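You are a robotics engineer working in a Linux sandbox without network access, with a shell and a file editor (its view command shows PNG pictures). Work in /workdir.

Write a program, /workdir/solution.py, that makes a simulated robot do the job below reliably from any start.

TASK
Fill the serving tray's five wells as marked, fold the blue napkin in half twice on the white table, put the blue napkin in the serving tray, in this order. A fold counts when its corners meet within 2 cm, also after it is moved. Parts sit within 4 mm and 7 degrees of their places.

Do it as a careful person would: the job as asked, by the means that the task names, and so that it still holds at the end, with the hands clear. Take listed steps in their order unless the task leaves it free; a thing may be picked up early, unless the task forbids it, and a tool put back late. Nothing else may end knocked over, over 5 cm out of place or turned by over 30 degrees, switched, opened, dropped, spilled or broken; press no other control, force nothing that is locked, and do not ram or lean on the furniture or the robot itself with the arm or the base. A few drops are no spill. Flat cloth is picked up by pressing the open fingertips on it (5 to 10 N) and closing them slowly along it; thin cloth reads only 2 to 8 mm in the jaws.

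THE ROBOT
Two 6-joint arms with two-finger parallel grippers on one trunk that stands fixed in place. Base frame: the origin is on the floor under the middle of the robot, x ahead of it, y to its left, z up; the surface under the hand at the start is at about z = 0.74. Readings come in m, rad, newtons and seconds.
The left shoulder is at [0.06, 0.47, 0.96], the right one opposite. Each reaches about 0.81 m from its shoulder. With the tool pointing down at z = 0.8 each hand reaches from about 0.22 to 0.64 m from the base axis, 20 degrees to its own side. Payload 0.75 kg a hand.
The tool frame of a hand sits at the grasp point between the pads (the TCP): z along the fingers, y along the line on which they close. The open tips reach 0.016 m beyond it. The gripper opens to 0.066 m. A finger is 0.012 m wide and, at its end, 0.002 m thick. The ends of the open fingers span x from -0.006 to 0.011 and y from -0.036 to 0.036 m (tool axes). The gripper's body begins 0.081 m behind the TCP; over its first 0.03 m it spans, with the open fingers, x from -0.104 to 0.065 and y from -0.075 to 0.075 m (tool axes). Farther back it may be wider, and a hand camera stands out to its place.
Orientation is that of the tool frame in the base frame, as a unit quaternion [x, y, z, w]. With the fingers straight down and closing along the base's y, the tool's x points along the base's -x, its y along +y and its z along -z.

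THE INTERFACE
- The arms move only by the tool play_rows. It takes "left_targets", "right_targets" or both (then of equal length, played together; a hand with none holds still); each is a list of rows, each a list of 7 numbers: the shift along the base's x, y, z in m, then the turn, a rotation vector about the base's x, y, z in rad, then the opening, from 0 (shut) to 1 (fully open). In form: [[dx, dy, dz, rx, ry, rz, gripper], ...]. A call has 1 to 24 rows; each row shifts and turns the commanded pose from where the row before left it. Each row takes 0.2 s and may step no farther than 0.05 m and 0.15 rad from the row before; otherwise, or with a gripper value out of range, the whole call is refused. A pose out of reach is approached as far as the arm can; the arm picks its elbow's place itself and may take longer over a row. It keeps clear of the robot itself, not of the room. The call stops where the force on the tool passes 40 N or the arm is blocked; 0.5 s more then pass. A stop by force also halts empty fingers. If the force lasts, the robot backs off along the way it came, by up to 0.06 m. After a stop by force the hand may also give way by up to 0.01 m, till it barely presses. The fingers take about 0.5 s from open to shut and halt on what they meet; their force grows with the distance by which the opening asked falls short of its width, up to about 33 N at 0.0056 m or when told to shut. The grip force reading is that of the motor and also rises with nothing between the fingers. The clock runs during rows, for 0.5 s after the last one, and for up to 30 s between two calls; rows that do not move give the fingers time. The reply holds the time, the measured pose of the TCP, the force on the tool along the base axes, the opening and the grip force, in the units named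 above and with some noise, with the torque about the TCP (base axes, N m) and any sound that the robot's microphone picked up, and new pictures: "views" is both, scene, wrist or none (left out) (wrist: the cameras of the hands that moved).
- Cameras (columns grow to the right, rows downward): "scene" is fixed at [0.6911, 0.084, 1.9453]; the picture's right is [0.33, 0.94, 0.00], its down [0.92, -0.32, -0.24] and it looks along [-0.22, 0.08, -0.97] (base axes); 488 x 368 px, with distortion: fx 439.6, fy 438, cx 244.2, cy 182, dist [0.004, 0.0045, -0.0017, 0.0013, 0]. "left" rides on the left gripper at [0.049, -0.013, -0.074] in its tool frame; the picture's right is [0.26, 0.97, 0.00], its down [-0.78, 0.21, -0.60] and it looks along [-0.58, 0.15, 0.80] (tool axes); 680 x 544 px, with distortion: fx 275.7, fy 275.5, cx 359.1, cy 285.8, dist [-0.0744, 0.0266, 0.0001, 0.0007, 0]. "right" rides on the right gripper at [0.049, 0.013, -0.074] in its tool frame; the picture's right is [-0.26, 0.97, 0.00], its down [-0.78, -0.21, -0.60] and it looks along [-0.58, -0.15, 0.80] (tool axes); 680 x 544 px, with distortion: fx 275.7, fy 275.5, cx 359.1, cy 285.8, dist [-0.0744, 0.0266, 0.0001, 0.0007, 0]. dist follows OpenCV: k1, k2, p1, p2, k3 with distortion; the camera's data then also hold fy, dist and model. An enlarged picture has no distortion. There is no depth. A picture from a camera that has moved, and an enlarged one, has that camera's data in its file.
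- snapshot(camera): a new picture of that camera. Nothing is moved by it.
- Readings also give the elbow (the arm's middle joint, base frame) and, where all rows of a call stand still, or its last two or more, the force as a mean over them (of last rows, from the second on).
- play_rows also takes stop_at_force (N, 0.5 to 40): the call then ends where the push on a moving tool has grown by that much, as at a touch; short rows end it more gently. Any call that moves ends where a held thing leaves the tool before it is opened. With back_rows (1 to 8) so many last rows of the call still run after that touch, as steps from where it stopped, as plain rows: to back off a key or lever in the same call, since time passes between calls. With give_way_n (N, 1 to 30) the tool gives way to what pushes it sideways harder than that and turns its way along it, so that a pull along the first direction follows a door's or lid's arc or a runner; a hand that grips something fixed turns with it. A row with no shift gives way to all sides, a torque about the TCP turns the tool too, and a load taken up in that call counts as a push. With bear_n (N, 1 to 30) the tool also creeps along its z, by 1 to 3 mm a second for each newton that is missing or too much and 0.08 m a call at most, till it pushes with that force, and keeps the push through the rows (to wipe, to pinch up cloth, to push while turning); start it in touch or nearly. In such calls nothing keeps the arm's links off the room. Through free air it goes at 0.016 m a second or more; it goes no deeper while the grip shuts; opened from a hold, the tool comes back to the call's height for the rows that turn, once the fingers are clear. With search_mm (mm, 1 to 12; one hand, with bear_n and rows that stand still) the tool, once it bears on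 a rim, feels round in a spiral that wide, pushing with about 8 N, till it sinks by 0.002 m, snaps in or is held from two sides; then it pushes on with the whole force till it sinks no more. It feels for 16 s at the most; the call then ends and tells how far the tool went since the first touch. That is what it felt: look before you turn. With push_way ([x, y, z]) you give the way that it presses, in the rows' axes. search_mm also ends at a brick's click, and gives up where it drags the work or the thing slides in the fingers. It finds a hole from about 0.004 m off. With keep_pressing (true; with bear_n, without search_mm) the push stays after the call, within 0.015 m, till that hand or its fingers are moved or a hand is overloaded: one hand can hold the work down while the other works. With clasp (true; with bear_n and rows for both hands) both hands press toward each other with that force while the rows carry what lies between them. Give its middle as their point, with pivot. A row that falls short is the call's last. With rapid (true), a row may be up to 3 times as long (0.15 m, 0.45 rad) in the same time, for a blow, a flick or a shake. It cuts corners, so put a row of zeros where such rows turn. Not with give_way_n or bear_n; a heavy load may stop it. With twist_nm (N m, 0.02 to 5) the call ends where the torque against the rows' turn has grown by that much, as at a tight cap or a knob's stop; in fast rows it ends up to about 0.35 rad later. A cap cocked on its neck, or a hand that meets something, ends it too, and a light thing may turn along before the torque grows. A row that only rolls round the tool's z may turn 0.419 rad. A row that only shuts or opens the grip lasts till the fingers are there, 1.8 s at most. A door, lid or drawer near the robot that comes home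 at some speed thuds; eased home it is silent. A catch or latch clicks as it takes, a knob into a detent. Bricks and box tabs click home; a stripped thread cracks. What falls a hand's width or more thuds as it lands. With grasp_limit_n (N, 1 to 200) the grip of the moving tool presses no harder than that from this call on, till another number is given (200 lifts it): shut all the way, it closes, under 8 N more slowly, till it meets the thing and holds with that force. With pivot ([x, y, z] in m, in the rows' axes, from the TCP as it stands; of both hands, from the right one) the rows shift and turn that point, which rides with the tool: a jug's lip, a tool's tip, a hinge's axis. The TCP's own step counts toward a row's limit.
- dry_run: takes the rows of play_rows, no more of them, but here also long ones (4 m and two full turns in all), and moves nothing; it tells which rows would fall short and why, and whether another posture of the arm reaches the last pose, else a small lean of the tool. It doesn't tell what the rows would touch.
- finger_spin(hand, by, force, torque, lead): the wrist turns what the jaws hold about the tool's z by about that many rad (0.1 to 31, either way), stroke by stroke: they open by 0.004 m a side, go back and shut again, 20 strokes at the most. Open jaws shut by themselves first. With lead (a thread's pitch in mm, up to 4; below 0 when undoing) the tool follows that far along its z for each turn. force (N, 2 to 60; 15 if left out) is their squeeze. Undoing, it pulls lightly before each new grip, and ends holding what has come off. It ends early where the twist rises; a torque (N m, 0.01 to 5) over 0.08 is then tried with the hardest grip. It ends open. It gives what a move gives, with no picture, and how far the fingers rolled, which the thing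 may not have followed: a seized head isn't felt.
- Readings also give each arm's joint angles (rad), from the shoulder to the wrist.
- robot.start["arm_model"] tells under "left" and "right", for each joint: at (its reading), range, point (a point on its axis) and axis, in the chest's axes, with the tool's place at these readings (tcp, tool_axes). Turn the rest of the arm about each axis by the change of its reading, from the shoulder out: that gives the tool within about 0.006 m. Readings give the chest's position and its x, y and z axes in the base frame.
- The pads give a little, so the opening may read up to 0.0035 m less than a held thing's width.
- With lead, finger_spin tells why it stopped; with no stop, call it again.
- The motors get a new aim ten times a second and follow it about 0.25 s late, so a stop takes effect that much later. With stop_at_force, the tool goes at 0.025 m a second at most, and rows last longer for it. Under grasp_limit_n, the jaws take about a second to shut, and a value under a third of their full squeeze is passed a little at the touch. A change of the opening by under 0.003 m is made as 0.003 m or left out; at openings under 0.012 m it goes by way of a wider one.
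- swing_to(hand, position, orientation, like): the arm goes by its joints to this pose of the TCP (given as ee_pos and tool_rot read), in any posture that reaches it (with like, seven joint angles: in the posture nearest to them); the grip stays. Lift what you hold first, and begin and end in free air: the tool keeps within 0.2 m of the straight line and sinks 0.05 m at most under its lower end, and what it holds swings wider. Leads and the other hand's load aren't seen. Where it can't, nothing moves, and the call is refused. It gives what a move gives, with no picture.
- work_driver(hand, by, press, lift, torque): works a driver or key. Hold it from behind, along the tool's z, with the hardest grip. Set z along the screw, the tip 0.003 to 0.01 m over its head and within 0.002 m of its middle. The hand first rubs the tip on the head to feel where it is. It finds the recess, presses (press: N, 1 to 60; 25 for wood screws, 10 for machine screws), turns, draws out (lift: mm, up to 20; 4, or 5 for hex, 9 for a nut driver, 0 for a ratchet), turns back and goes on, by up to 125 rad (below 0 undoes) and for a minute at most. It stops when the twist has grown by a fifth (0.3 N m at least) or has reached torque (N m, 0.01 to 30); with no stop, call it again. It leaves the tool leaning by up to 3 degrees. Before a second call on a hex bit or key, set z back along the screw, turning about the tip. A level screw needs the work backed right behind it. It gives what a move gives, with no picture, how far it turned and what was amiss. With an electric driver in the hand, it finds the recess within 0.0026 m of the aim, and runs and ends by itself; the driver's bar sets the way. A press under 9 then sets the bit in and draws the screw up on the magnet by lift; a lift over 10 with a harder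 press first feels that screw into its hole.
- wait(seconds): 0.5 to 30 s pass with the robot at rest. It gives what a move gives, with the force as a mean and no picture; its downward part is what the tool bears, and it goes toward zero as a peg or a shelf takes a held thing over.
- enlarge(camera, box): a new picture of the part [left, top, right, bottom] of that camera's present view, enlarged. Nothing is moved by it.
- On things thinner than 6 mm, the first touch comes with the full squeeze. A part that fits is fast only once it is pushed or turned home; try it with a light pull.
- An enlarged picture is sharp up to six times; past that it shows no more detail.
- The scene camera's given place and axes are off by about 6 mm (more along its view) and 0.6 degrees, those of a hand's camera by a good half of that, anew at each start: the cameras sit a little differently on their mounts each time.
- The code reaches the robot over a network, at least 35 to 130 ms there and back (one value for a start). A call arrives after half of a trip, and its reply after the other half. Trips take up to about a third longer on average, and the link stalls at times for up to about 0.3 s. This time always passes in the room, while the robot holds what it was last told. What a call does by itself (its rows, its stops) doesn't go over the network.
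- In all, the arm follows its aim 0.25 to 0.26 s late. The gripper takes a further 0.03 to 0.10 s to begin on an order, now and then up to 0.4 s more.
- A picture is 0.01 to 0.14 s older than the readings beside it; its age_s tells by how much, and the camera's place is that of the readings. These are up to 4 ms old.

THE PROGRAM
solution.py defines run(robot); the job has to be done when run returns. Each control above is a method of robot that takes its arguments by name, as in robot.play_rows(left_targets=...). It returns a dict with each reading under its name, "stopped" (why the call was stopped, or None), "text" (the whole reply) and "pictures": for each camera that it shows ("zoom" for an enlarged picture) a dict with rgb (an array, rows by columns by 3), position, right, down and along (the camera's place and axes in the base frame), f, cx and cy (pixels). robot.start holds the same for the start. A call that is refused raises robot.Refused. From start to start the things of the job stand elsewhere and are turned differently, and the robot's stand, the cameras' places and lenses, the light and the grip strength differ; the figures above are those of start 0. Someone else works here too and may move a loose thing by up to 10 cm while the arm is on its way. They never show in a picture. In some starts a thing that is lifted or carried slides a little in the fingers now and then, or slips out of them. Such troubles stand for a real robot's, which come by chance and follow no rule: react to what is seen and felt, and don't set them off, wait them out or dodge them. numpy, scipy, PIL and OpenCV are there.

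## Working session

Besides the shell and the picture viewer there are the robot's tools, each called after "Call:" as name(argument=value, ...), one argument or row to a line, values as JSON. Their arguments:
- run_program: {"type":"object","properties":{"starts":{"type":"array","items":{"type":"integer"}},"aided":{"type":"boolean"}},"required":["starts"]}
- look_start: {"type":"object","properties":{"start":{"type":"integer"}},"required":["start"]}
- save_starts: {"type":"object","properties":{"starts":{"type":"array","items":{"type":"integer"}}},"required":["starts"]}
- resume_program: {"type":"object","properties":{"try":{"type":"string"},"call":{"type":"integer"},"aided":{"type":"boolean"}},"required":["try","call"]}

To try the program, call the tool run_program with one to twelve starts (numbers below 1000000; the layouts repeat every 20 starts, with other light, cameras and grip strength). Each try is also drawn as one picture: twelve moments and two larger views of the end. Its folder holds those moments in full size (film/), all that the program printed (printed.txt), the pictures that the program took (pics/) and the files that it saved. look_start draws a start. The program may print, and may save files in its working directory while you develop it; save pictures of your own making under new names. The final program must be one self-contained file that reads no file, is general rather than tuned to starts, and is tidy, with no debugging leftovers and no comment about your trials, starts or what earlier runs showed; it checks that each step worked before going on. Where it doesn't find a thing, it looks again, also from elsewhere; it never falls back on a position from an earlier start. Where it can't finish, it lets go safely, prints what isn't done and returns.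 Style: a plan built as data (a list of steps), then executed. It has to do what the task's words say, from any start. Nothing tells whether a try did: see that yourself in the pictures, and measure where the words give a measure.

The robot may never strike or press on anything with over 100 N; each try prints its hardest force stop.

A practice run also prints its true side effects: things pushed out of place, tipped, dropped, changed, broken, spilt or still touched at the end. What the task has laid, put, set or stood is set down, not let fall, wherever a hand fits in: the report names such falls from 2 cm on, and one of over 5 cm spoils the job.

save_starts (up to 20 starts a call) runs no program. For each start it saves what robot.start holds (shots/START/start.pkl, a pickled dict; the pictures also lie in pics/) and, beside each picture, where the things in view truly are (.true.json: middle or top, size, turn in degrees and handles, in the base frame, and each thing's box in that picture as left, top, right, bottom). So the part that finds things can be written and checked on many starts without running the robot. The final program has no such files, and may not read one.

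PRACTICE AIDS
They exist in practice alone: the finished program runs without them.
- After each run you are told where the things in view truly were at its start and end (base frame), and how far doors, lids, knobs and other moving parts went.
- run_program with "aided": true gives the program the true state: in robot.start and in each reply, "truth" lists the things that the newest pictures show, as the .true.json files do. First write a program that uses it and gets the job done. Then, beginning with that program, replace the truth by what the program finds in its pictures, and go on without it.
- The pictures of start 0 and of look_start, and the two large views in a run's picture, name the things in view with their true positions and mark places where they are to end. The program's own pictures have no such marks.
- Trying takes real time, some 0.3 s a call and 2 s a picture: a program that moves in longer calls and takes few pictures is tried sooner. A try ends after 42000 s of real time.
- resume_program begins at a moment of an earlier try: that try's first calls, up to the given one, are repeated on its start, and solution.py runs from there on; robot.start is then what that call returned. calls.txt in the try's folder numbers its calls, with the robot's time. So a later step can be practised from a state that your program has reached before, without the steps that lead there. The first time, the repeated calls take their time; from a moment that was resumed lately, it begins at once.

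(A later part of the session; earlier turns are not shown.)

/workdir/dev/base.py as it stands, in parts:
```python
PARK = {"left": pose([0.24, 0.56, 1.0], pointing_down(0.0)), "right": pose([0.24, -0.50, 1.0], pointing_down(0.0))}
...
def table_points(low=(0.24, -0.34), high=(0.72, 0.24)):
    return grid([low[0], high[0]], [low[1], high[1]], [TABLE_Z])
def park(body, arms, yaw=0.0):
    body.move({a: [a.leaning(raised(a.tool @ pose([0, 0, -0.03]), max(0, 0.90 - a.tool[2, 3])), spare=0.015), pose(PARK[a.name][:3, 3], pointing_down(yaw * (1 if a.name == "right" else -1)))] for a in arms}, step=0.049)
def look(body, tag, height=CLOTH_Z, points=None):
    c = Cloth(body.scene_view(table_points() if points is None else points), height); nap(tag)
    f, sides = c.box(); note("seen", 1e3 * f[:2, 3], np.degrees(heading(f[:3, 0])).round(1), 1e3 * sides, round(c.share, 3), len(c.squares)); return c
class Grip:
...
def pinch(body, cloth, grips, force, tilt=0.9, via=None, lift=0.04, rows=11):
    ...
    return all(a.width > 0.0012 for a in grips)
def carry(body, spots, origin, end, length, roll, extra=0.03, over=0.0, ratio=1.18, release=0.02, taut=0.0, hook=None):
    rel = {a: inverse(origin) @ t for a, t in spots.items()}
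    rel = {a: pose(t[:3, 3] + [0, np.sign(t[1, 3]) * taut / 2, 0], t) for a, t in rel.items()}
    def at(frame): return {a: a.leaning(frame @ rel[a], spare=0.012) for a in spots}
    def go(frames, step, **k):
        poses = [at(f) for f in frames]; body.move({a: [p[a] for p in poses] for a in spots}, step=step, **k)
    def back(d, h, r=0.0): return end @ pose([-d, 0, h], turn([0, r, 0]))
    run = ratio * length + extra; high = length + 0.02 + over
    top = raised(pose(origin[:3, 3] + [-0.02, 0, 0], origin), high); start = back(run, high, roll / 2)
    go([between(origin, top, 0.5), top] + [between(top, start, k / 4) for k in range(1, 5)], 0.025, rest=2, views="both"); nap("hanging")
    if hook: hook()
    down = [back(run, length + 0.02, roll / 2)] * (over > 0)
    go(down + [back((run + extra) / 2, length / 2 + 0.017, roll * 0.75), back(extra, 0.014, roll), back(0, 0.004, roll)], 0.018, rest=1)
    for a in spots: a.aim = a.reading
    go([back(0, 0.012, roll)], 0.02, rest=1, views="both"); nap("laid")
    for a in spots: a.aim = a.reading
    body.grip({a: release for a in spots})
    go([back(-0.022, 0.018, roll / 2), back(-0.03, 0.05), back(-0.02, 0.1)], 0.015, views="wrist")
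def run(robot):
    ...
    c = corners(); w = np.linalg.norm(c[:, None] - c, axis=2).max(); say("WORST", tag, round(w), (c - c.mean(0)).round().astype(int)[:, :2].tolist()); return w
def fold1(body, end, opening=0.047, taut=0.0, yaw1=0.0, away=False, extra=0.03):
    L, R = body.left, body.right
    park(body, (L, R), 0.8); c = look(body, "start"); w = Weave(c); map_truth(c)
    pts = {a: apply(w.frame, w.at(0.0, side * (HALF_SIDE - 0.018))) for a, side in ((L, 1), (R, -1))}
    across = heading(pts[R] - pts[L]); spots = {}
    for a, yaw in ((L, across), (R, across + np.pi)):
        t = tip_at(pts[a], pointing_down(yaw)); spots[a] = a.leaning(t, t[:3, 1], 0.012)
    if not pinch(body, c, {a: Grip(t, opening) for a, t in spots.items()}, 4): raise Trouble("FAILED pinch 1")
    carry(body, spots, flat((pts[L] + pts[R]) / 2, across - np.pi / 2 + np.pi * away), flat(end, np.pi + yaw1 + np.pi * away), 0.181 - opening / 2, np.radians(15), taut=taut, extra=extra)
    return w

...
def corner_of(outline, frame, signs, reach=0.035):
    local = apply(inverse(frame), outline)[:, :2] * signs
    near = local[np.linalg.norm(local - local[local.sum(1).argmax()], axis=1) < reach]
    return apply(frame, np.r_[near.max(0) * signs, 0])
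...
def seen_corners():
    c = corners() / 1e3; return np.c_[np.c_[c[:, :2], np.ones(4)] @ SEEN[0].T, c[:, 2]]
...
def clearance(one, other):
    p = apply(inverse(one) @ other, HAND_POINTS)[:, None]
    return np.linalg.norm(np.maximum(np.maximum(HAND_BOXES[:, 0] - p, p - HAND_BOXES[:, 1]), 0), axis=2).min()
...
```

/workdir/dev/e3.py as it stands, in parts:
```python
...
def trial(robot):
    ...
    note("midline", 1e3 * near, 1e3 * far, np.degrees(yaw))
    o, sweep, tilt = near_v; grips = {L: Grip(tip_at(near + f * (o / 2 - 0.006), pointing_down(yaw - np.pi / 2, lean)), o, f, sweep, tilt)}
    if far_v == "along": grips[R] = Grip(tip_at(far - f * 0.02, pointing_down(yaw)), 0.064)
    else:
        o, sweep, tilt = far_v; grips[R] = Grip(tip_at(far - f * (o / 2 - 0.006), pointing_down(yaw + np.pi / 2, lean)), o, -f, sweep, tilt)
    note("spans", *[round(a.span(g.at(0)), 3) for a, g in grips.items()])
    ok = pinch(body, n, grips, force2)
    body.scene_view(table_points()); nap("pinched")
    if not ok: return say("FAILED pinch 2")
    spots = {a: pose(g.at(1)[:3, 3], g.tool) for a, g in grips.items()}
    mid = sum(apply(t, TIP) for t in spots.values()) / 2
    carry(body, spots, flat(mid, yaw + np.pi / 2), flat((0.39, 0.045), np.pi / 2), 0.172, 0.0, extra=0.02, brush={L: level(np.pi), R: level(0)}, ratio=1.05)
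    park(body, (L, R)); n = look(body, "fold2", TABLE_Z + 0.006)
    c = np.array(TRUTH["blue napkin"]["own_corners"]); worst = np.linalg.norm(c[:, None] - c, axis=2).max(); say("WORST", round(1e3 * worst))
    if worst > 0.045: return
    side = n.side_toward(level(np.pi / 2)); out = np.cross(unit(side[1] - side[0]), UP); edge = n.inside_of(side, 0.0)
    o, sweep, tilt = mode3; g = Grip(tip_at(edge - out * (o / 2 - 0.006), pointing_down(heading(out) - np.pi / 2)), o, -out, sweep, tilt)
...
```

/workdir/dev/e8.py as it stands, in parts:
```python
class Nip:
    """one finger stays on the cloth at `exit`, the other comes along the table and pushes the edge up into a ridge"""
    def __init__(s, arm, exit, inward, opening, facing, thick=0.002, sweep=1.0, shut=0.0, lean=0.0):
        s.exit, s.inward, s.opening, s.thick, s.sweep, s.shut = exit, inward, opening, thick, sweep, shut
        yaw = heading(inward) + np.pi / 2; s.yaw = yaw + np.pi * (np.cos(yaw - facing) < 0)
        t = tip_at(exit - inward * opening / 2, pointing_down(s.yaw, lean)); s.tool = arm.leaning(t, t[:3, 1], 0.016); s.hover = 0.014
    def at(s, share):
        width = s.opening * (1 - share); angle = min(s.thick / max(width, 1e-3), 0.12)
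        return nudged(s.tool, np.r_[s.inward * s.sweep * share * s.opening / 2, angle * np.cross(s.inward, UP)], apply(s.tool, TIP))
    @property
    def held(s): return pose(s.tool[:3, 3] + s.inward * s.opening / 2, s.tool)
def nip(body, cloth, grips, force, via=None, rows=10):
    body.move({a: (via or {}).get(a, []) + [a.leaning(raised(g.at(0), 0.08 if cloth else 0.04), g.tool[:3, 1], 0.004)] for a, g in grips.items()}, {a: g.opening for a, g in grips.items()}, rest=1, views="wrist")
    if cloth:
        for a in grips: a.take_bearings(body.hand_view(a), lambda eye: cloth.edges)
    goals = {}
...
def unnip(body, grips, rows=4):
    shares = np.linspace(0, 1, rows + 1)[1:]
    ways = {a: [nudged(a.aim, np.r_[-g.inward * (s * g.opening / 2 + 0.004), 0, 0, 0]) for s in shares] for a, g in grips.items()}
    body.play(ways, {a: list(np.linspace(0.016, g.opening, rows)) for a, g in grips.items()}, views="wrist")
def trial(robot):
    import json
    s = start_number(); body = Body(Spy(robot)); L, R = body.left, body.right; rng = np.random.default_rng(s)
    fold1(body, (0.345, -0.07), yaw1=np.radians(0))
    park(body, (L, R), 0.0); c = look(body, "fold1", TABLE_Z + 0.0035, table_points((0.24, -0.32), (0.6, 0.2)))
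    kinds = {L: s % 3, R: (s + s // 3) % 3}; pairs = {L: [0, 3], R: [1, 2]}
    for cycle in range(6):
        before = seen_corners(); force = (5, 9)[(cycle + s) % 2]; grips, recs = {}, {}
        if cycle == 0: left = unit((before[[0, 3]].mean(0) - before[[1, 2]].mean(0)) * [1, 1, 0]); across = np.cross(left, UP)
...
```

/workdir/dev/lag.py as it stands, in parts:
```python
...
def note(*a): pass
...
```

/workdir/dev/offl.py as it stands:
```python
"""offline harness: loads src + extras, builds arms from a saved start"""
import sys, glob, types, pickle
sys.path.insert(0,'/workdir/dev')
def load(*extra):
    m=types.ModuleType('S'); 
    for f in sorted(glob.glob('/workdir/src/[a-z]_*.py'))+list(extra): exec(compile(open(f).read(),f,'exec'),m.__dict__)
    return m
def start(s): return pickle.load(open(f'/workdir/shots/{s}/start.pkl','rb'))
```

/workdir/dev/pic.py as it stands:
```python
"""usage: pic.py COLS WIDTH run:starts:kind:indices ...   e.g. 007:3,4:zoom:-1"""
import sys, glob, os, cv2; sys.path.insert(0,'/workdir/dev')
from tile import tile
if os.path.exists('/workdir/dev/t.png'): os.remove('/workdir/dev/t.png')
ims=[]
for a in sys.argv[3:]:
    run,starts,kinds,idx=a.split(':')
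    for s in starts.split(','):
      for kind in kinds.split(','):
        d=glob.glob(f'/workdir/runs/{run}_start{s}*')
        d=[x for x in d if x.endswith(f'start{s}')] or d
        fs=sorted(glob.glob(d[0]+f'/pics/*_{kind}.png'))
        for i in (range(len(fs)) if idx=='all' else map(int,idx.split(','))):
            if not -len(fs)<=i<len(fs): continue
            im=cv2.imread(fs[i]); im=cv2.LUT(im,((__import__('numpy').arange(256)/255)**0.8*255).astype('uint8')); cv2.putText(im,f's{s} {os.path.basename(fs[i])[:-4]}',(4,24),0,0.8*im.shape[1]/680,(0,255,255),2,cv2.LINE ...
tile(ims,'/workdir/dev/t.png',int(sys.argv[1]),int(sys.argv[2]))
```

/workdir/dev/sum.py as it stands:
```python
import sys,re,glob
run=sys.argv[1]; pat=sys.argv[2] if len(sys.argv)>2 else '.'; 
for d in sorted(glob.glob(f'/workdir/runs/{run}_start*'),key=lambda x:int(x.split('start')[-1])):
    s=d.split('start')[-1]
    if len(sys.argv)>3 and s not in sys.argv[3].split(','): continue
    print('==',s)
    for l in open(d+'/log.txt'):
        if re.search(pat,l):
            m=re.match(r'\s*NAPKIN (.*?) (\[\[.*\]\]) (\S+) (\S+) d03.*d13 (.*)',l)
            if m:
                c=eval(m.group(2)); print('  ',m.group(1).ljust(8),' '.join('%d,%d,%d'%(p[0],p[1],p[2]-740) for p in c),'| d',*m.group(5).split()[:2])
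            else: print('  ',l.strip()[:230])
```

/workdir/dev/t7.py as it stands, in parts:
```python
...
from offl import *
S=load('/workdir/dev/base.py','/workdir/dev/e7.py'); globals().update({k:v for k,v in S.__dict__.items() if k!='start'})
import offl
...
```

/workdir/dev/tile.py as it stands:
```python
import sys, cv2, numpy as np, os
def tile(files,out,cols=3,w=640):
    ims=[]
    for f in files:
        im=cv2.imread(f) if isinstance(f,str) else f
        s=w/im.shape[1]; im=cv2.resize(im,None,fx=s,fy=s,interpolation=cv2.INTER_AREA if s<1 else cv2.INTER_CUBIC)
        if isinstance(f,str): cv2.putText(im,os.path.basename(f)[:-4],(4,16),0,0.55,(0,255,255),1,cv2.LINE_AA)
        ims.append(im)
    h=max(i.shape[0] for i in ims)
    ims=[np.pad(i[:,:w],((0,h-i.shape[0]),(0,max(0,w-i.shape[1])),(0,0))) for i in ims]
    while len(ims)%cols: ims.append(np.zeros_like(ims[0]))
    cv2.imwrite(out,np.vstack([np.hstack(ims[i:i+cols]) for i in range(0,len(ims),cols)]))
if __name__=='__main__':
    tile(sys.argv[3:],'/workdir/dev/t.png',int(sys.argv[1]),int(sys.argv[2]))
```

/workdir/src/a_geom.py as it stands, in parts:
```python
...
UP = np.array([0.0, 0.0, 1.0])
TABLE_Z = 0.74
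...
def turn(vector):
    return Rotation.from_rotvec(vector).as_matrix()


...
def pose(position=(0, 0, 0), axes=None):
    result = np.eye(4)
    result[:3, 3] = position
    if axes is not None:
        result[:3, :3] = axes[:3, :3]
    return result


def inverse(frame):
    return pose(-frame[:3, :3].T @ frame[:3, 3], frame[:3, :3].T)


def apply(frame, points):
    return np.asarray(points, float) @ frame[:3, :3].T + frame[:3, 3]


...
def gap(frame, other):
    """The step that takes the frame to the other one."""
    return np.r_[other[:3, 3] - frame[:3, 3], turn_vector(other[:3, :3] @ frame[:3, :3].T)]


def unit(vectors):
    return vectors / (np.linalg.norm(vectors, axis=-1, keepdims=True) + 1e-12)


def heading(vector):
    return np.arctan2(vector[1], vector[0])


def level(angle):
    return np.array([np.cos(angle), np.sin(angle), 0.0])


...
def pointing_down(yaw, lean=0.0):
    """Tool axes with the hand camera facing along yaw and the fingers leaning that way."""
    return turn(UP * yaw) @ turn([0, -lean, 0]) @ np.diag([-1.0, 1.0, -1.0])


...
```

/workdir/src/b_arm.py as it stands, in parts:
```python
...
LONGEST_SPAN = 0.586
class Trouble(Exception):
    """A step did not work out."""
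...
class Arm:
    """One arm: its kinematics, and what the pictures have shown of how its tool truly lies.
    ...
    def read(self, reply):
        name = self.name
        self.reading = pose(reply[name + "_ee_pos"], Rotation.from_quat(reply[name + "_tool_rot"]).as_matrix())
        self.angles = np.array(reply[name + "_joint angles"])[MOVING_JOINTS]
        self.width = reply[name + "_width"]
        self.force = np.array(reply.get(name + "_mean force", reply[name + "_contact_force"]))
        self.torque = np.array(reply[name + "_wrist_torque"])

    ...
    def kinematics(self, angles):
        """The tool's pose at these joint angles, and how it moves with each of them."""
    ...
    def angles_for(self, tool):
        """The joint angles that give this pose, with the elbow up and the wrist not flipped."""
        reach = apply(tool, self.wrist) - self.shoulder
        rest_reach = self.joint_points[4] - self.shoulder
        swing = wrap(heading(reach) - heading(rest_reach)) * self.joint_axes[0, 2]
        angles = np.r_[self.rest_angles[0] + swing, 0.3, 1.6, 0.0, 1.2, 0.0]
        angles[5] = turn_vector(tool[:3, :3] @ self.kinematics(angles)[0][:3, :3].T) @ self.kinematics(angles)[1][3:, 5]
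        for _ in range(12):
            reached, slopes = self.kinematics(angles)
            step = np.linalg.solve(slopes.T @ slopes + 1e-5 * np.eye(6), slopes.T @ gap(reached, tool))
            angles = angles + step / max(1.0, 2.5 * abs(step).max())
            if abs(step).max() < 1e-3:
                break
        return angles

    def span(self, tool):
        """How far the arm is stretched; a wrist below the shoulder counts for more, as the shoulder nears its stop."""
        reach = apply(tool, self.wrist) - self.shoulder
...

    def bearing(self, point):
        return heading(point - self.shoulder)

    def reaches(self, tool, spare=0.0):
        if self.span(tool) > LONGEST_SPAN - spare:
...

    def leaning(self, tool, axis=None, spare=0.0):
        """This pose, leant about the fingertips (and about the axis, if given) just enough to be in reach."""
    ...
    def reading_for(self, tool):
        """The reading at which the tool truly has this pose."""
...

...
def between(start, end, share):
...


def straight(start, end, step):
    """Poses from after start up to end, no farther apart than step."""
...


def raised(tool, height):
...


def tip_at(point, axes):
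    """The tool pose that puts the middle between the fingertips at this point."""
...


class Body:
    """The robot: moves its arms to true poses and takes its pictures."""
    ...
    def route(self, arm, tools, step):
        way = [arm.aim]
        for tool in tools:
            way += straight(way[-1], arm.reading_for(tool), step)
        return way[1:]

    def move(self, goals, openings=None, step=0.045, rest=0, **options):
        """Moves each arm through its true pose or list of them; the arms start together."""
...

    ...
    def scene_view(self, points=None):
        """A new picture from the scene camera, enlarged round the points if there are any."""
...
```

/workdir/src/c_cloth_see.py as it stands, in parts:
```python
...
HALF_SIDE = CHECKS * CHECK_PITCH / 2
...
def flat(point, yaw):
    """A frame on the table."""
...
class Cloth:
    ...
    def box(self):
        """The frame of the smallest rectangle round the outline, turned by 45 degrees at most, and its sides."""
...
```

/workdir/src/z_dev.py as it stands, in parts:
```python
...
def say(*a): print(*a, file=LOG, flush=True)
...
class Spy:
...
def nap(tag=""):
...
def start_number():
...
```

View /workdir/start0/pics/000_scene.png

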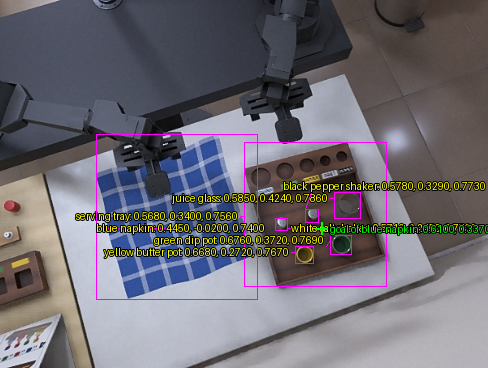

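```bash
cd /workdir; python3 dev/sum.py 014 'VARIANT|WORST|NAPKIN (fold1|hanging|laid|fold2|moved)|FAILED' 10,5,1,0 | cut -c1-170; for r in 015 016 017 018; do echo RUN $r; python3 dev/sum.py $r 'WORST|PINCH4' | cut -c1-150 | tr '\n' ' ' | sed 's/== /\n== /g' | grep PINCH4; done
```

```text
== 0
   VARIANT 0.062 4 (0.018, 0.14) 0 0.004
   hanging  533,139,33 535,-223,31 557,-243,33 533,116,5 | d 36 30
   laid     467,139,1 468,-224,1 474,-246,1 500,116,1 | d 40 23
   fold1    466,90,1 393,-266,1 397,-287,1 494,62,1 | d 40 21
   hanging  602,-31,6 582,-39,35 564,-50,16 584,-66,35 | d 49 28
   laid     541,-51,1 511,-51,6 498,-57,6 513,-93,2 | d 50 14
   fold2    540,-46,1 511,-51,7 498,-57,7 512,-87,3 | d 50 14
   WORST fold2 50 [[25, 14], [-4, 9], [-17, 3], [-3, -27]]
== 1
   VARIANT 0.062 7 (0.018, 0.14) 1 0.004
   hanging  539,140,17 541,-222,18 571,-231,21 552,129,18 | d 17 31
   laid     475,139,1 478,-223,1 485,-234,1 481,129,2 | d 12 13
   fold1    475,139,1 478,-223,1 485,-234,1 481,129,2 | d 12 13
   hanging  589,-62,5 579,-75,42 572,-84,42 615,-76,27 | d 37 11
   laid     541,-63,1 501,-90,1 489,-109,1 529,-82,1 | d 22 22
   fold2    542,-63,1 502,-90,1 491,-110,1 530,-82,1 | d 22 23
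   WORST fold2 69 [[26, 23], [-14, -4], [-25, -24], [14, 4]]
== 5
   VARIANT 0.062 7 (0.018, 0.14) 2 0.004
   hanging  535,113,30 528,-246,20 549,-254,23 554,106,36 | d 21 23
   laid     477,117,1 477,-246,1 480,-254,1 479,109,2 | d 8 9
   fold1    476,117,1 478,-246,1 480,-254,1 479,109,2 | d 9 8
   hanging  575,-104,20 572,-89,24 558,-99,37 577,-104,38 | d 18 22
   laid     517,-119,1 511,-105,1 491,-125,1 501,-124,2 | d 17 28
   fold2    517,-119,1 511,-105,1 491,-125,1 500,-124,2 | d 18 28
   WORST fold2 28 [[12, -1], [6, 13], [-14, -7], [-5, -6]]
   hanging  530,91,71 482,105,85 492,63,49 531,67,76 | d 25 56
   laid     449,143,1 398,134,1 416,26,0 458,108,1 | d 36 109
   moved    450,143,1 398,134,1 416,26,0 454,116,2 | d 27 109
   WORST moved 122 [[20, 38], [-32, 29], [-14, -79], [24, 11]]
== 10
   VARIANT 0.062 5 (0.028, 0.15) 1 0.0
   hanging  538,143,28 537,-219,23 545,-226,31 553,135,29 | d 17 13
   laid     468,148,1 471,-216,1 467,-222,1 477,138,1 | d 13 7
   fold1    465,142,1 471,-221,1 469,-227,1 474,134,1 | d 12 6
   hanging  587,-55,2 585,-54,21 575,-47,16 589,-59,17 | d 16 13
   laid     531,-80,1 508,-80,2 508,-77,1 516,-90,2 | d 18 3
   fold2    531,-80,1 508,-80,2 508,-77,1 516,-90,3 | d 18 3
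   WORST fold2 23 [[15, 2], [-8, 2], [-8, 5], [0, -8]]
   hanging  606,69,27 583,52,29 549,48,28 595,54,40 | d 23 34
   laid     532,138,1 532,99,1 509,72,1 530,97,4 | d 41 35
   moved    531,137,1 532,98,1 508,72,1 527,97,4 | d 40 35
   WORST moved 69 [[6, 36], [8, -3], [-16, -29], [2, -4]]
RUN 015
== 1    WORST fold2 34 [[3, -3], [-10, -15], [-1, 18], [9, 0]]    PINCH4 2 9 0.0 False    WORST fold2 32 [[-4, -1], [-7, -13], [4, 17], [8, -4]]    PINCH4 3 9 0.0 True    WORST moved 47 [[-8, 6], [12, -25], [-14, 14], [10, 5]] 
== 5    WORST fold2 26 [[1, -4], [-7, -10], [0, 16], [6, -2]]    PINCH4 1 9 0.6 False    WORST fold2 26 [[0, -6], [-12, -6], [4, 14], [8, -4]]    PINCH4 2 9 0.6 False    WORST fold2 32 [[-2, -4], [-13, -10], [8, 14], [7, -1]]    PINCH4 3 9 0.6 False 
== 8    WORST fold2 34 [[-8, 8], [-6, -19], [14, 8], [0, 3]]    PINCH4 2 5 0.0 False    WORST fold2 36 [[-11, 6], [4, -22], [17, 8], [-9, 8]]    PINCH4 3 5 0.0 False    WORST fold2 27 [[-8, 0], [3, -13], [11, 13], [-5, 1]]    PINCH4 1 5 0.0 True    WORST moved 43 [[-10, -5], [12, -20], [2, 22], [-6, 3]] 
== 18    WORST fold2 39 [[3, 3], [-15, -21], [-1, 10], [12, 7]]    PINCH4 1 5 0.0 False    WORST fold2 42 [[2, 12], [-14, -25], [4, 3], [8, 11]]    PINCH4 2 5 0.0 False    WORST fold2 54 [[2, 12], [-14, -32], [3, 2], [9, 18]] 
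RUN 016
RUN 017
RUN 018
== 8    WORST fold2 40 [[-16, 10], [2, -4], [11, -18], [4, 10]]    PINCH4 3 False Traceback (most recent call last):
  File "/workdir/dev/sum.py", line 7, in <module>
    for l in open(d+'/log.txt'):
             ~~~~^^^^^^^^^^^^^^
FileNotFoundError: [Errno 2] No such file or directory: '/workdir/runs/016_start0/log.txt'
Traceback (most recent call last):
  File "/workdir/dev/sum.py", line 7, in <module>
    for l in open(d+'/log.txt'):
             ~~~~^^^^^^^^^^^^^^
FileNotFoundError: [Errno 2] No such file or directory: '/workdir/runs/017_start1/log.txt'
```

```bash
cd /workdir; python3 dev/sum.py 019 'NAPKIN (start|hanging|laid|fold1)' | cut -c1-150 | head -60; cat shots/0/pics/000_scene.true.json | python3 -c "import json,sys; [print(t) for t in json.load(sys.stdin) if 'napkin' in t['name']]" 2>/dev/null | cut -c1-900
```

```text
== 0
   start    261,169,1 259,-194,1 620,-203,1 622,161,1 | d 361 361
   hanging  574,135,27 571,-225,19 598,-232,23 587,127,34 | d 17 28
   laid     515,134,1 514,-229,1 515,-238,1 515,126,2 | d 8 9
   fold1    514,134,1 514,-229,1 515,-238,1 515,126,2 | d 8 9
== 1
   start    329,131,1 280,-227,1 633,-286,1 685,74,1 | d 361 358
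   hanging  575,135,25 562,-225,18 595,-232,21 586,127,31 | d 15 34
   laid     505,134,1 510,-229,1 513,-238,1 508,125,2 | d 10 9
   fold1    505,134,1 510,-228,1 513,-238,1 507,126,2 | d 8 10
== 2
   start    270,125,1 247,-237,1 606,-266,1 628,96,1 | d 359 360
   hanging  561,134,31 558,-220,13 582,-231,20 582,127,38 | d 23 27
   laid     506,134,1 500,-230,1 502,-241,1 506,122,2 | d 12 11
   fold1    506,134,1 500,-229,1 502,-240,1 506,122,2 | d 12 11
== 3
   start    311,169,1 309,-194,1 670,-203,1 672,161,1 | d 361 361
   hanging  571,131,25 567,-230,24 575,-238,27 583,124,32 | d 16 12
   laid     510,132,1 512,-231,1 513,-240,1 512,124,2 | d 8 9
   fold1    510,132,1 512,-231,1 513,-240,1 512,124,2 | d 8 9
== 4
   start    269,152,1 318,-206,1 675,-165,1 626,194,1 | d 359 359
   hanging  557,112,22 554,-248,21 565,-256,24 573,104,30 | d 20 14
   laid     500,116,1 502,-247,1 503,-257,1 501,107,2 | d 9 10
   fold1    500,116,1 502,-247,1 503,-257,1 502,106,2 | d 10 10
== 5
   start    296,136,1 293,-227,1 653,-236,1 656,127,1 | d 360 360
   hanging  566,108,34 552,-251,18 574,-260,22 577,100,42 | d 16 24
   laid     500,109,1 500,-255,1 502,-264,1 503,100,2 | d 10 9
   fold1    500,109,1 500,-255,1 503,-264,1 503,100,2 | d 10 9
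== 7
   start    306,119,1 288,-244,1 647,-268,1 665,94,1 | d 360 360
   hanging  571,125,33 562,-234,17 575,-242,20 582,118,40 | d 15 16
   laid     511,123,1 509,-241,1 511,-250,1 514,114,2 | d 10 9
   fold1    512,123,1 509,-240,1 511,-250,1 514,114,2 | d 9 10
== 8
   start    265,126,1 219,-234,1 575,-287,1 621,74,1 | d 360 360
   hanging  573,122,32 565,-237,14 592,-247,20 586,112,39 | d 18 29
   laid     513,122,1 516,-240,1 513,-252,1 514,111,2 | d 11 12
   fold1    513,122,1 516,-240,1 514,-252,1 514,111,2 | d 11 12
== 9
   start    293,95,1 264,-267,1 623,-302,1 651,60,1 | d 360 361
   hanging  570,126,30 558,-235,17 568,-246,21 581,115,35 | d 16 15
   laid     497,127,1 510,-236,1 508,-247,1 502,116,2 | d 12 11
   fold1    497,127,1 510,-236,1 508,-247,1 503,116,2 | d 13 11
== 10
   start    336,132,1 309,-229,1 667,-263,1 695,99,1 | d 361 360
   hanging  579,139,27 569,-221,20 575,-230,24 596,129,31 | d 20 12
   laid     509,144,1 518,-220,1 518,-231,1 517,133,1 | d 14 11
   fold1    510,144,1 518,-220,1 518,-231,1 517,132,1 | d 14 11
== 11
   start    259,158,1 308,-202,1 665,-159,1 616,201,1 | d 360 360
   hanging  561,102,27 551,-258,22 581,-267,28 571,93,34 | d 15 32
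   laid     501,103,1 502,-260,1 503,-269,1 503,95,2 | d 8 9
   fold1    500,103,1 502,-260,1 503,-269,1 502,94,2 | d 9 9
== 15
   start    311,169,1 309,-194,1 670,-203,1 672,161,1 | d 361 361
   hanging  550,126,28 543,-234,23 565,-243,27 559,119,35 | d 13 24
   laid     487,128,1 492,-235,1 493,-244,1 488,120,2 | d 8 9
   fold1    486,127,1 493,-236,1 493,-245,1 487,119,2 | d 8 9
```

```bash
cd /workdir; ls runs/014_start5/pics | tail -12 | tr '\n' ' '; echo; ls runs/015_start8/pics | tail -14 | tr '\n' ' '; python3 dev/pic.py 4 480 014:5,10:right:-1 014:5,10:zoom:-2,-1 015:1,8:right:-1 015:1,8:zoom:-2,-1
```

```text
052_right.json 052_right.png 053_zoom.json 053_zoom.png 055_left.json 055_left.png 055_scene.json 055_scene.png 057_left.json 057_left.png 060_zoom.json 060_zoom.png 
112_left.json 112_left.png 112_scene.json 112_scene.png 113_right.json 113_right.png 114_left.json 114_left.png 114_scene.json 114_scene.png 115_left.json 115_left.png 118_zoom.json 118_zoom.png 
```

View /workdir/dev/t.png

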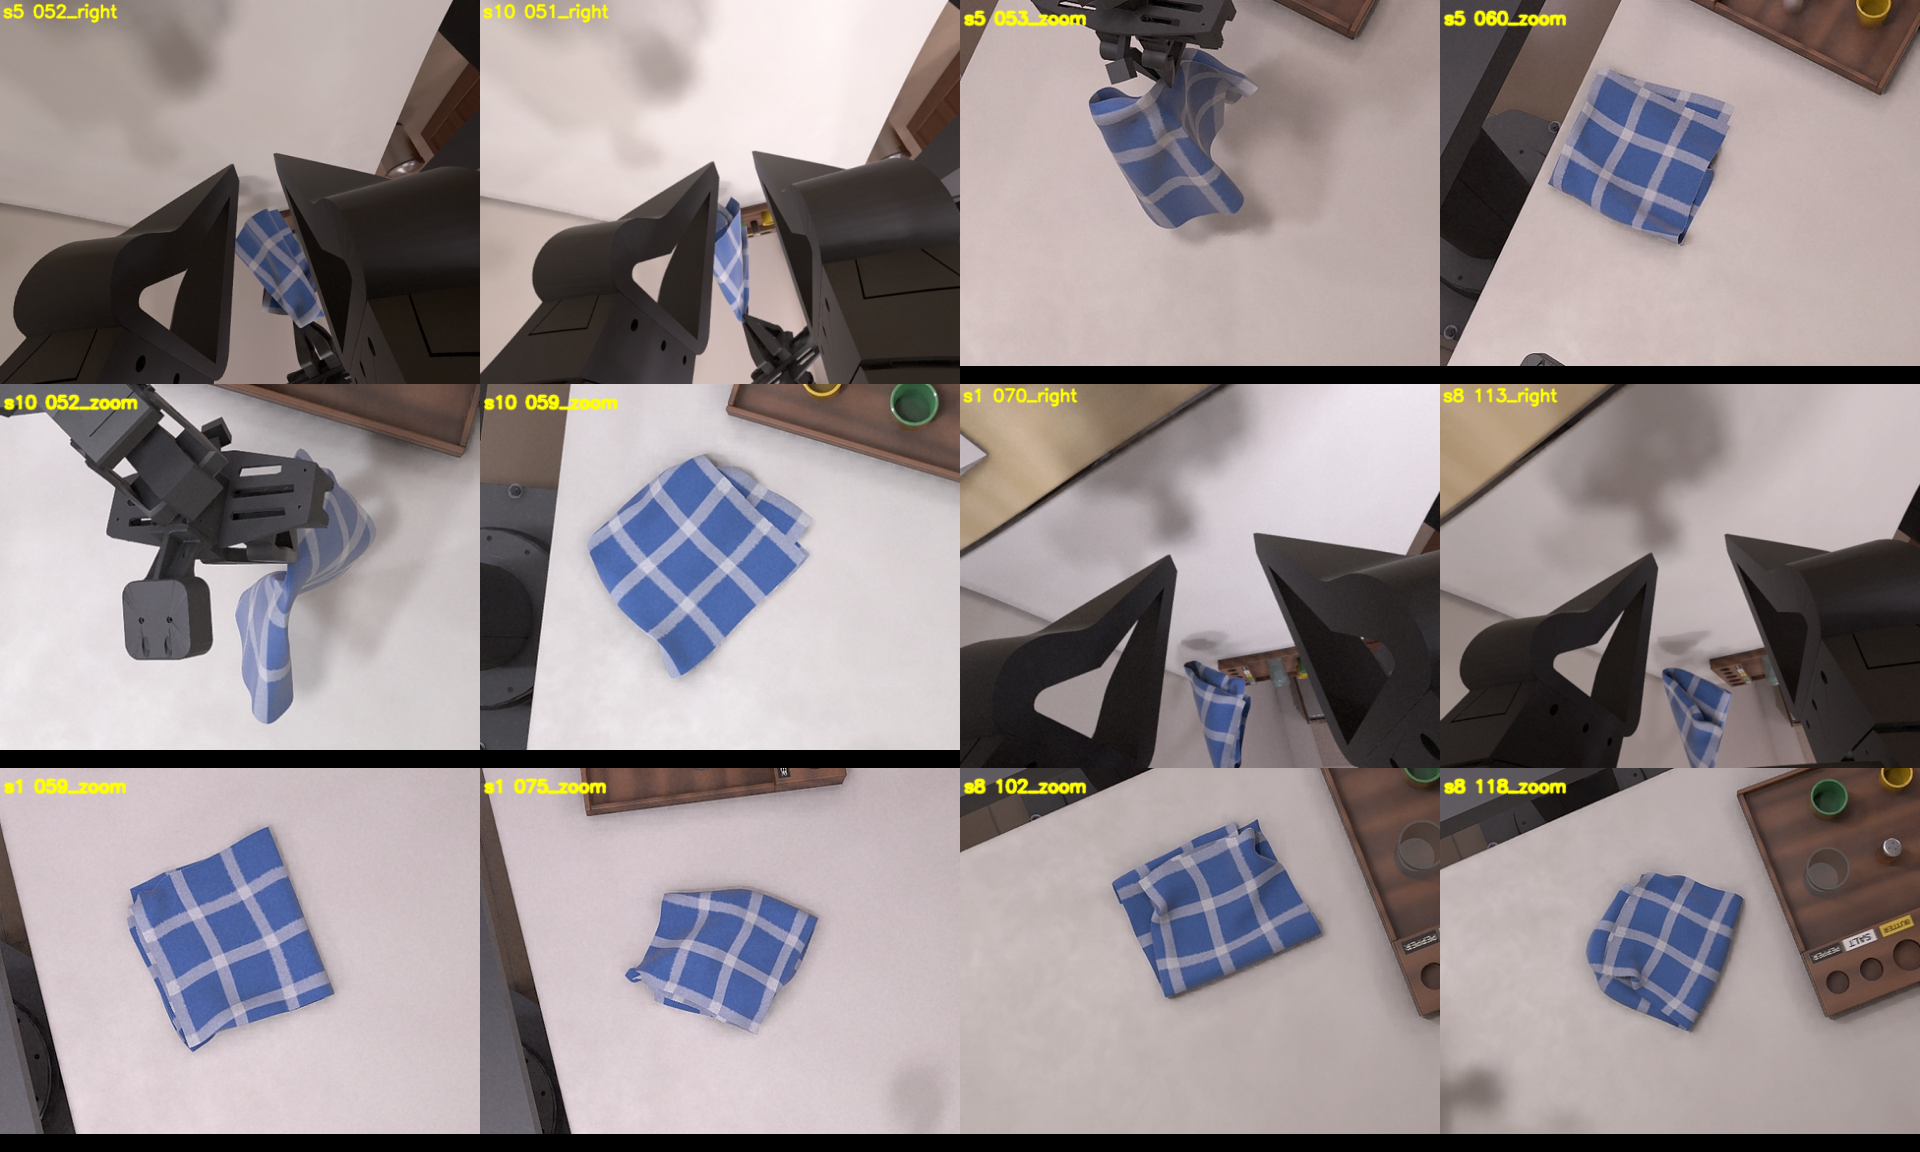

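```bash
cd /workdir; python3 dev/sum.py 018 'NAPKIN (fold1)' | cut -c1-150 | paste - - ; cat > dev/t9.py <<'E'
from offl import *
S=load('/workdir/dev/base.py'); np=S.np
st=start(0); L=S.Arm('left',st); R=S.Arm('right',st)
for alpha in (90,80,75,70,60):
  for D in (0.15,0.16):
    a=np.radians(alpha); al=S.level(a); ac=S.level(a-np.pi/2)
    cx=0.282+0.181*abs(al[0])+0.09*ac[0]
    for yc in (-0.05,-0.065,-0.08,-0.095):
        c=np.array([cx,yc,0.743]); best=None
        for lr in range(-10,20,2):
            for ll in range(0,40,2):
                tr=S.tip_at(c+ac*D/2,S.pointing_down(a-np.pi/2,-np.radians(lr))); tl=S.tip_at(c-ac*D/2,S.pointing_down(a+np.pi/2,-np.radians(ll)))
                p=S.apply(tl,S.HAND_POINTS)
                if R.span(tr)<0.571 and L.span(tl)<0.571 and S.clearance(tl,tr)>0.048 and np.minimum(0.195-p[:,0],0.85-p[:,2]).max()<0:
                    if best is None or max(abs(lr),ll)<max(abs(best[0]),best[1]): best=(lr,ll)
        print(alpha,D,round(cx,3),yc,best,'ymin',round(yc-0.181*al[1]+0.09*ac[1],3))
E
cd dev; python3 t9.py
```

```text
== 0	   fold1    303,107,1 300,-257,1 306,-267,1 310,94,1 | d 15 12
== 1	   fold1    301,105,1 299,-257,1 304,-269,1 303,94,1 | d 11 13
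== 2	   fold1    294,109,1 288,-254,1 294,-266,1 300,97,1 | d 13 13
== 3	   fold1    304,105,1 298,-258,1 304,-268,1 307,95,1 | d 10 12
== 4	   fold1    292,90,1 284,-273,1 287,-285,1 294,78,1 | d 12 12
== 5	   fold1    297,81,1 290,-283,1 295,-293,1 296,70,1 | d 11 11
== 7	   fold1    307,75,1 300,-289,1 309,-300,1 313,63,1 | d 13 14
== 8	   fold1    303,72,1 297,-292,1 304,-303,1 311,59,1 | d 15 13
== 9	   fold1    302,98,1 292,-265,1 301,-276,1 310,86,1 | d 14 14
== 10	   fold1    305,112,1 305,-251,1 313,-262,1 310,101,1 | d 12 14
== 11	   fold1    298,79,1 290,-285,1 296,-296,1 301,67,1 | d 12 13
== 18	   fold1    295,82,1 279,-281,1 286,-291,1 299,72,1 | d 11 12
90 0.15 0.372 -0.05 None ymin -0.231
90 0.15 0.372 -0.065 None ymin -0.246
90 0.15 0.372 -0.08 None ymin -0.261
90 0.15 0.372 -0.095 None ymin -0.276
90 0.16 0.372 -0.05 None ymin -0.231
90 0.16 0.372 -0.065 None ymin -0.246
90 0.16 0.372 -0.08 None ymin -0.261
90 0.16 0.372 -0.095 None ymin -0.276
80 0.15 0.402 -0.05 None ymin -0.244
80 0.15 0.402 -0.065 None ymin -0.259
80 0.15 0.402 -0.08 None ymin -0.274
80 0.15 0.402 -0.095 None ymin -0.289
80 0.16 0.402 -0.05 None ymin -0.244
80 0.16 0.402 -0.065 None ymin -0.259
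80 0.16 0.402 -0.08 None ymin -0.274
80 0.16 0.402 -0.095 None ymin -0.289
75 0.15 0.416 -0.05 None ymin -0.248
75 0.15 0.416 -0.065 None ymin -0.263
75 0.15 0.416 -0.08 (0, 16) ymin -0.278
75 0.15 0.416 -0.095 None ymin -0.293
75 0.16 0.416 -0.05 None ymin -0.248
75 0.16 0.416 -0.065 None ymin -0.263
75 0.16 0.416 -0.08 (-2, 12) ymin -0.278
75 0.16 0.416 -0.095 None ymin -0.293
70 0.15 0.428 -0.05 None ymin -0.251
70 0.15 0.428 -0.065 (-8, 24) ymin -0.266
70 0.15 0.428 -0.08 (-2, 18) ymin -0.281
70 0.15 0.428 -0.095 (-2, 18) ymin -0.296
70 0.16 0.428 -0.05 None ymin -0.251
70 0.16 0.428 -0.065 (-8, 18) ymin -0.266
70 0.16 0.428 -0.08 (-4, 14) ymin -0.281
70 0.16 0.428 -0.095 (-6, 16) ymin -0.296
60 0.15 0.45 -0.05 None ymin -0.252
60 0.15 0.45 -0.065 None ymin -0.267
60 0.15 0.45 -0.08 (-6, 22) ymin -0.282
60 0.15 0.45 -0.095 (0, 16) ymin -0.297
60 0.16 0.45 -0.05 None ymin -0.252
60 0.16 0.45 -0.065 None ymin -0.267
60 0.16 0.45 -0.08 (-8, 18) ymin -0.282
60 0.16 0.45 -0.095 (-4, 14) ymin -0.297
```

```bash
cd /workdir; python3 - <<'E'
import re
p='src/b_arm.py'; s=open(p).read()
s=s.replace("""        reach = apply(tool, self.wrist) - self.shoulder
        return np.linalg.norm(reach) + 0.28""","""        reach = apply(tool, self.wrist) - self.shoulder - self.shift
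        return np.linalg.norm(reach) + 0.28""")
s=s.replace("""    def bearing(self, point):""","""    @property
    def shift(self):
        \"\"\"Where the base's origin lies by the scene camera's reckoning.\"\"\"
        return self.offsets[12:15]

    def bearing(self, point):""")
s=s.replace("""        way = [arm.aim]
        for tool in tools:
            way += straight(way[-1], arm.reading_for(tool), step)
        return way[1:]
""","""        \"\"\"Readings that lead through these true poses; a wide turn goes the way round that the wrist allows.\"\"\"
        way = [arm.aim]
        for tool in tools:
            ends = way[-1], arm.reading_for(tool)
            if np.linalg.norm(gap(*ends)[3:]) > 0.5:
                halfway = arm.kinematics(np.mean([arm.angles_for(end) for end in ends], 0))[0]
                if np.linalg.norm(gap(halfway, between(*ends, 0.5))[3:]) > 1.2:
                    way += straight(way[-1], pose(between(*ends, 0.5)[:3, 3], halfway), step)
            way += straight(way[-1], ends[1], step)
        return way[1:]
""")
open(p,'w').write(s)
p='dev/base.py'; s=open(p).read()
s=s.replace("taut=0.0, hook=None):","taut=0.0, hook=None, rolling=False, ridge=0.022):")
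s=s.replace("a.leaning(frame @ rel[a], spare=0.012) for a in spots}","a.leaning(frame @ rel[a], frame[:3, 1] if rolling else None, spare=0.012) for a in spots}")
s=s.replace("go([back(-0.022, 0.018, roll / 2), back(-0.03, 0.05), back(-0.02, 0.1)]","go([back(-ridge, 0.018, roll / 2), back(-ridge - 0.008, 0.05), back(-0.02, 0.1)]")
s=s.replace("away=False, extra=0.03):","away=False, extra=0.03, twist=0.0, bias=0.0):")
s=s.replace("w.at(0.0, side * (HALF_SIDE - 0.018))","w.at(bias + side * twist, side * (HALF_SIDE - 0.018))")
s=s.replace("flat(end, np.pi + yaw1 + np.pi * away)","flat(np.add(end, (L.shift + R.shift)[:2] / 2), np.pi + yaw1 + np.pi * away)")
open(p,'w').write(s)
s=open('dev/e8.py').read(); open('dev/nip.py','w').write(s[:s.index('def trial')])
E
cat > dev/e9.py <<'E'
def spread(tag, along):
    c = seen_corners() * 1e3; w = np.linalg.norm(c[:, None] - c, axis=2).max(); axes = np.array([along, np.cross(UP, along), UP])
    say("SPREAD", tag, round(w), ((c - c.mean(0) * [1, 1, 0] - [0, 0, 740]) @ axes.T).round().astype(int).tolist()); return w
def pairs(tag, along):
    c = seen_corners() * 1e3; axes = np.array([along, np.cross(UP, along)])
    say("PAIRS", tag, "left T-B", axes @ (c[0] - c[3]), "right T-B", axes @ (c[1] - c[2]))
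def crease_spots(L, R, tube, edge):
    yaw = heading(tube - edge); options = []
    for lr in np.radians(np.arange(-14, 11, 1)):
        tr = tip_at(tube, pointing_down(yaw, -lr))
        if R.span(tr) > LONGEST_SPAN - 0.014: continue
        for ll in np.radians(np.arange(0, 36, 1)):
            tl = tip_at(edge, pointing_down(yaw + np.pi, -ll))
            if L.span(tl) < LONGEST_SPAN - 0.014 and clearance(tl, tr) > 0.048: options.append((2 * lr ** 2 + ll ** 2, lr, ll, tl, tr)); break
    if not options: raise Trouble("no crease spots")
    _, lr, ll, tl, tr = min(options, key=lambda o: o[0]); note("leans", np.degrees([ll, lr])); return {L: tl, R: tr}
def fold2(body, v):
    L, R = body.left, body.right
    park(body, (L, R), 0.0); c = look(body, "fold1", TABLE_Z + 0.0035, table_points((0.24, -0.32), (0.6, 0.2))); frame, sides = c.box()
    left, right = (corner_of(c.outline, frame, np.array([-1, s])) for s in (1, -1)); along = unit(left - right); across = np.cross(along, UP)
    pairs("fold1", along); t = seen_corners(); middle = (left + right) / 2
    note("corners seen", 1e3 * left[:2], 1e3 * right[:2], "truth", (1e3 * t[:, :2]).ravel(), "middle off", round(1e3 * (middle - t.mean(0)) @ along, 1))
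    middle = middle + along * v["shift"]; band = c.outline[abs((c.outline - middle) @ along) < 0.02]; depth = (band - middle) @ across
    near, far = np.median(depth[depth < 0.09]), np.median(depth[depth > 0.09]); note("depths", 1e3 * near, 1e3 * far)
    edge, tube = (middle + across * d + UP * 0.003 for d in (near + v["edge"], far - v["tube"]))
    spots = crease_spots(L, R, tube, edge)
    via = {L: [pose([0.33, 0.16, 0.93], spots[L])], R: [pose([0.44, -0.28, 0.93], spots[R])]}
    if not pinch(body, c, {a: Grip(t, v["opening"], hover=0.014) for a, t in spots.items()}, v["force"], via=via): raise Trouble("FAILED pinch 2")
    nap("lifted"); pairs("lifted", along)
    way = np.radians(v["way"]); origin = flat((edge + tube) / 2, heading(along * np.sign(np.sin(way))))
    end = flat(np.array(v["end"]) + (L.shift + R.shift)[:2] / 2, way)
    carry(body, spots, origin, end, 0.185 - v["opening"] / 2, np.radians(15), extra=0.02, release=0.024, taut=v["taut"], rolling=True, ridge=0.03)
    park(body, (L, R), 0.0); c = look(body, "fold2", TABLE_Z + 0.006, table_points((0.26, -0.2), (0.6, 0.2)))
    spread("fold2", -level(way)); return c
def transport(body, c, out, side, v, end, way):
    """out: the gripped edge's outward direction; side: toward the corners along that edge"""
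    L = body.left; frame, _ = c.box(); ways = [s * frame[:3, i] for i in (0, 1) for s in (1, -1)]
    out, side = (max(ways, key=lambda w: w @ x) for x in (out, side)); t = seen_corners() * [1, 1, 0] + UP * TABLE_Z
    spot = t.mean(0) - side * v["from"]; band = c.outline[abs((c.outline - spot) @ side) < 0.015]; edge = spot + out * np.percentile((band - spot) @ out, 80)
    slack = np.clip(np.ptp(t @ out) * (0.18 - v["from"]) / 0.18, 0, 0.015); exit = edge - out * (v["inset"] + slack) + UP * 0.004
    g = Nip(L, exit, -out, min(0.065, v["inset"] + slack + 0.008), np.radians(-80), v["thick"], 1.05, 0.0); g.hover = 0.018
    nip(body, c, {L: g}, v["force"], via={L: [pose([0.36, 0.2, 0.93], g.tool)]}); nap("nipped"); spread("nipped", side)
    body.move({L: pose(g.held[:3, 3] - out * 0.01 + UP * 0.045, g.held)}, step=0.02, rest=1, views="wrist"); spread("raised", side)
    origin = flat(exit, heading(out)); rel = inverse(origin) @ g.held; end = flat(end, way); length = 0.185 - v["inset"] + 0.015 * (v["from"] < 0.08)
    def go(frames, step, **k): body.move({L: [L.leaning(f @ rel, spare=0.012) for f in frames]}, step=step, **k)
    def back(d, h, r=0.0): return end @ pose([-d, 0, h], turn([0, r, 0]))
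    run = 1.15 * length + 0.02; top = origin @ pose([-0.07, 0, length + 0.06]); roll = np.radians(v["roll"])
    go([top] + [between(top, back(run, length + 0.06), k / 4) for k in range(1, 5)], 0.03, rest=2, views="both"); nap("hanging"); body.scene_view(table_points((0.3, -0.2), (0.6, 0.2)))
    go([back(run, length + 0.015, roll / 2), back(run / 2 + 0.01, length / 2 + 0.017, roll * 0.75), back(0.02, 0.016, roll), back(0, 0.004, roll)], 0.018, rest=1, views="both"); L.aim = L.reading
    spread("laid", level(way + np.sign(np.cross(out, side)[2]) * np.pi / 2))
    g.inward = -level(way); unnip(body, {L: g})
    if v["iron"]: body.move({L: pose(L.tool[:3, 3] + level(way) * 0.04 + UP * 0.006, L.tool)}, step=0.015)
    body.move({L: L.leaning(raised(L.tool, 0.07), spare=0.004)}, step=0.025, views="wrist")
    park(body, (L,), 0.0); c = look(body, "moved", TABLE_Z + 0.006, table_points((0.26, -0.2), (0.6, 0.2)))
    side = level(way + np.sign(np.cross(out, side)[2]) * np.pi / 2); spread("moved", side)
    return c, level(way), side
def trial(robot):
    s = start_number(); body = Body(Spy(robot)); k = [0, 1, 2, 3, 4, 5, 7, 8, 9, 10, 11, 15].index(s)
    v1 = dict(twist=(0.0025, 0.0025, 0.0, 0.004)[k % 4], bias=-0.002)
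    v2 = dict(shift=0.002, edge=(0.016, 0.024)[k % 2], tube=(0.011, 0.018, 0.026)[k % 3], opening=(0.065, 0.065, 0.058)[k // 2 % 3], force=(5, 8)[k // 6], taut=(0.0, 0.004)[k // 3 % 2], way=258, end=(0.415, -0.07))
    v3 = {"from": (0.09, 0.06)[k // 2 % 2], "inset": (0.044, 0.052)[k // 4 % 2], "thick": 0.0025, "force": (6, 9)[k % 2], "roll": 20, "iron": k % 3 == 0}
    say("VARIANT", v1, v2, v3)
    fold1(body, (0.48, -0.097), yaw1=np.radians(-15), away=True, extra=0.022, **v1)
    c = fold2(body, v2); out, side = level(np.radians(168)), level(np.radians(78))
    c, out, side = transport(body, c, out, side, v3, (0.42, 0.09), np.radians(90))
    v3.update({"from": 0.15 - v3["from"], "iron": not v3["iron"]})
    transport(body, c, out, side, v3, (0.34, 0.03), np.radians(180))
E
cat > dev/t10.py <<'E'
from offl import *
S=load('/workdir/dev/base.py','/workdir/dev/nip.py','/workdir/dev/e9.py'); np=S.np
st=start(0); L=S.Arm('left',st); R=S.Arm('right',st)
a=np.radians(75); al=S.level(a); ac=S.level(a-np.pi/2); c=np.array([0.416,-0.08,0.743])
for e,t in ((0.016,0.011),(0.024,0.026)):
    sp=S.crease_spots(L,R,c+ac*(0.089-t),c-ac*(0.089-e))
    origin=S.flat(c+ac*(e-t)/2,a+np.pi); end=S.flat((0.415,-0.07),np.radians(258))
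    for d,h,r in ((0.2,0.17,7),(0.11,0.09,11),(0.02,0.014,15),(0,0.004,15),(-0.03,0.018,7),(-0.038,0.05,0)):
        f=end@S.pose([-d,0,h],S.turn([0,np.radians(r),0])); T={x:x.leaning(f@S.inverse(origin)@sp[x],f[:3,1],0.012) for x in sp}
        print(d,h,[ (round(np.degrees(S.gap(f@S.inverse(origin)@sp[x],T[x])[3:]@f[:3,1])+r),round(x.span(T[x]),3),x.reaches(T[x]),np.degrees(x.angles_for(T[x]))[3:]) for x in sp],round(S.clearance(*T.values()),3), 1e3*S.apply(T[L],S.HAND_POINTS).min(0))
b=S.Body.__new__(S.Body); L.aim=S.PARK['left']
w=b.route(L,[S.pose([0.33,0.16,0.93],sp[L])],0.045); print([round(np.degrees(L.angles_for(x)[5])) for x in w])
E
cd dev; python3 t10.py
```

```text
    leans [15.  0.]
0.2 0.17 [(7, np.float64(0.457), True, array([ -16.9,   62.8, -133.2])), (64, np.float64(0.585), True, array([60.1, 37.6, 18.1]))] 0.057 [233.2  55.  951.5]
0.11 0.09 [(11, np.float64(0.509), True, array([ -20.4,   65.3, -123.1])), (33, np.float64(0.573), True, array([25.1, 51.3, 41.5]))] 0.048 [212.9 -40.3 866.8]
0.02 0.014 [(10, np.float64(0.573), True, array([ -19.2,   71.9, -119.8])), (15, np.float64(0.549), True, array([11.6, 54.1, 45.4]))] 0.048 [ 194.3 -127.5  791.5]
0 0.004 [(4, np.float64(0.573), True, array([ -16.2,   65.2, -119. ])), (15, np.float64(0.535), True, array([12.6, 50.1, 42.7]))] 0.048 [ 192.8 -135.7  788.7]
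-0.03 0.018 [(-3, np.float64(0.574), True, array([ -12. ,   61. , -119.3])), (7, np.float64(0.534), True, array([ 5.4, 57.9, 47.3]))] 0.048 [ 189.8 -153.3  803.6]
-0.038 0.05 [(-6, np.float64(0.574), True, array([ -10.4,   62.2, -120. ])), (0, np.float64(0.55), True, array([ 0. , 70.1, 51.2]))] 0.048 [ 189.2 -156.9  833. ]
    leans [25.  4.]
0.2 0.17 [(7, np.float64(0.435), True, array([ -27.3,   53.5, -124.6])), (64, np.float64(0.588), False, array([61.1, 42.1, 17.7]))] 0.059 [227.4  57.1 943.2]
0.11 0.09 [(11, np.float64(0.49), True, array([ -31.5,   57.2, -114.3])), (34, np.float64(0.573), True, array([29.8, 53.5, 38. ]))] 0.048 [207.4 -37.9 858.7]
0.02 0.014 [(14, np.float64(0.572), True, array([ -30.6,   68.4, -113.5])), (15, np.float64(0.551), True, array([14.9, 57.4, 43.3]))] 0.048 [ 187.8 -130.7  779.3]
0 0.004 [(8, np.float64(0.573), True, array([ -28.4,   62.5, -111.5])), (15, np.float64(0.538), True, array([15.9, 53.5, 40.5]))] 0.048 [ 185.5 -139.9  776.5]
-0.03 0.018 [(0, np.float64(0.572), True, array([ -25. ,   58.6, -110.8])), (7, np.float64(0.536), True, array([ 8.7, 61. , 45.3]))] 0.048 [ 181.8 -157.8  798.7]
-0.038 0.05 [(-2, np.float64(0.573), True, array([ -23.4,   60.4, -112.1])), (0, np.float64(0.552), True, array([ 3.3, 73. , 49.9]))] 0.048 [ 180.8 -162.5  829. ]
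[-28, -30, -31, -33, -34, -36, -38, -40, -43, -46, -49, -53, -57, -60, -65, -69, -74, -79, -84, -90, -96, -102, -109, -116, -124]
```

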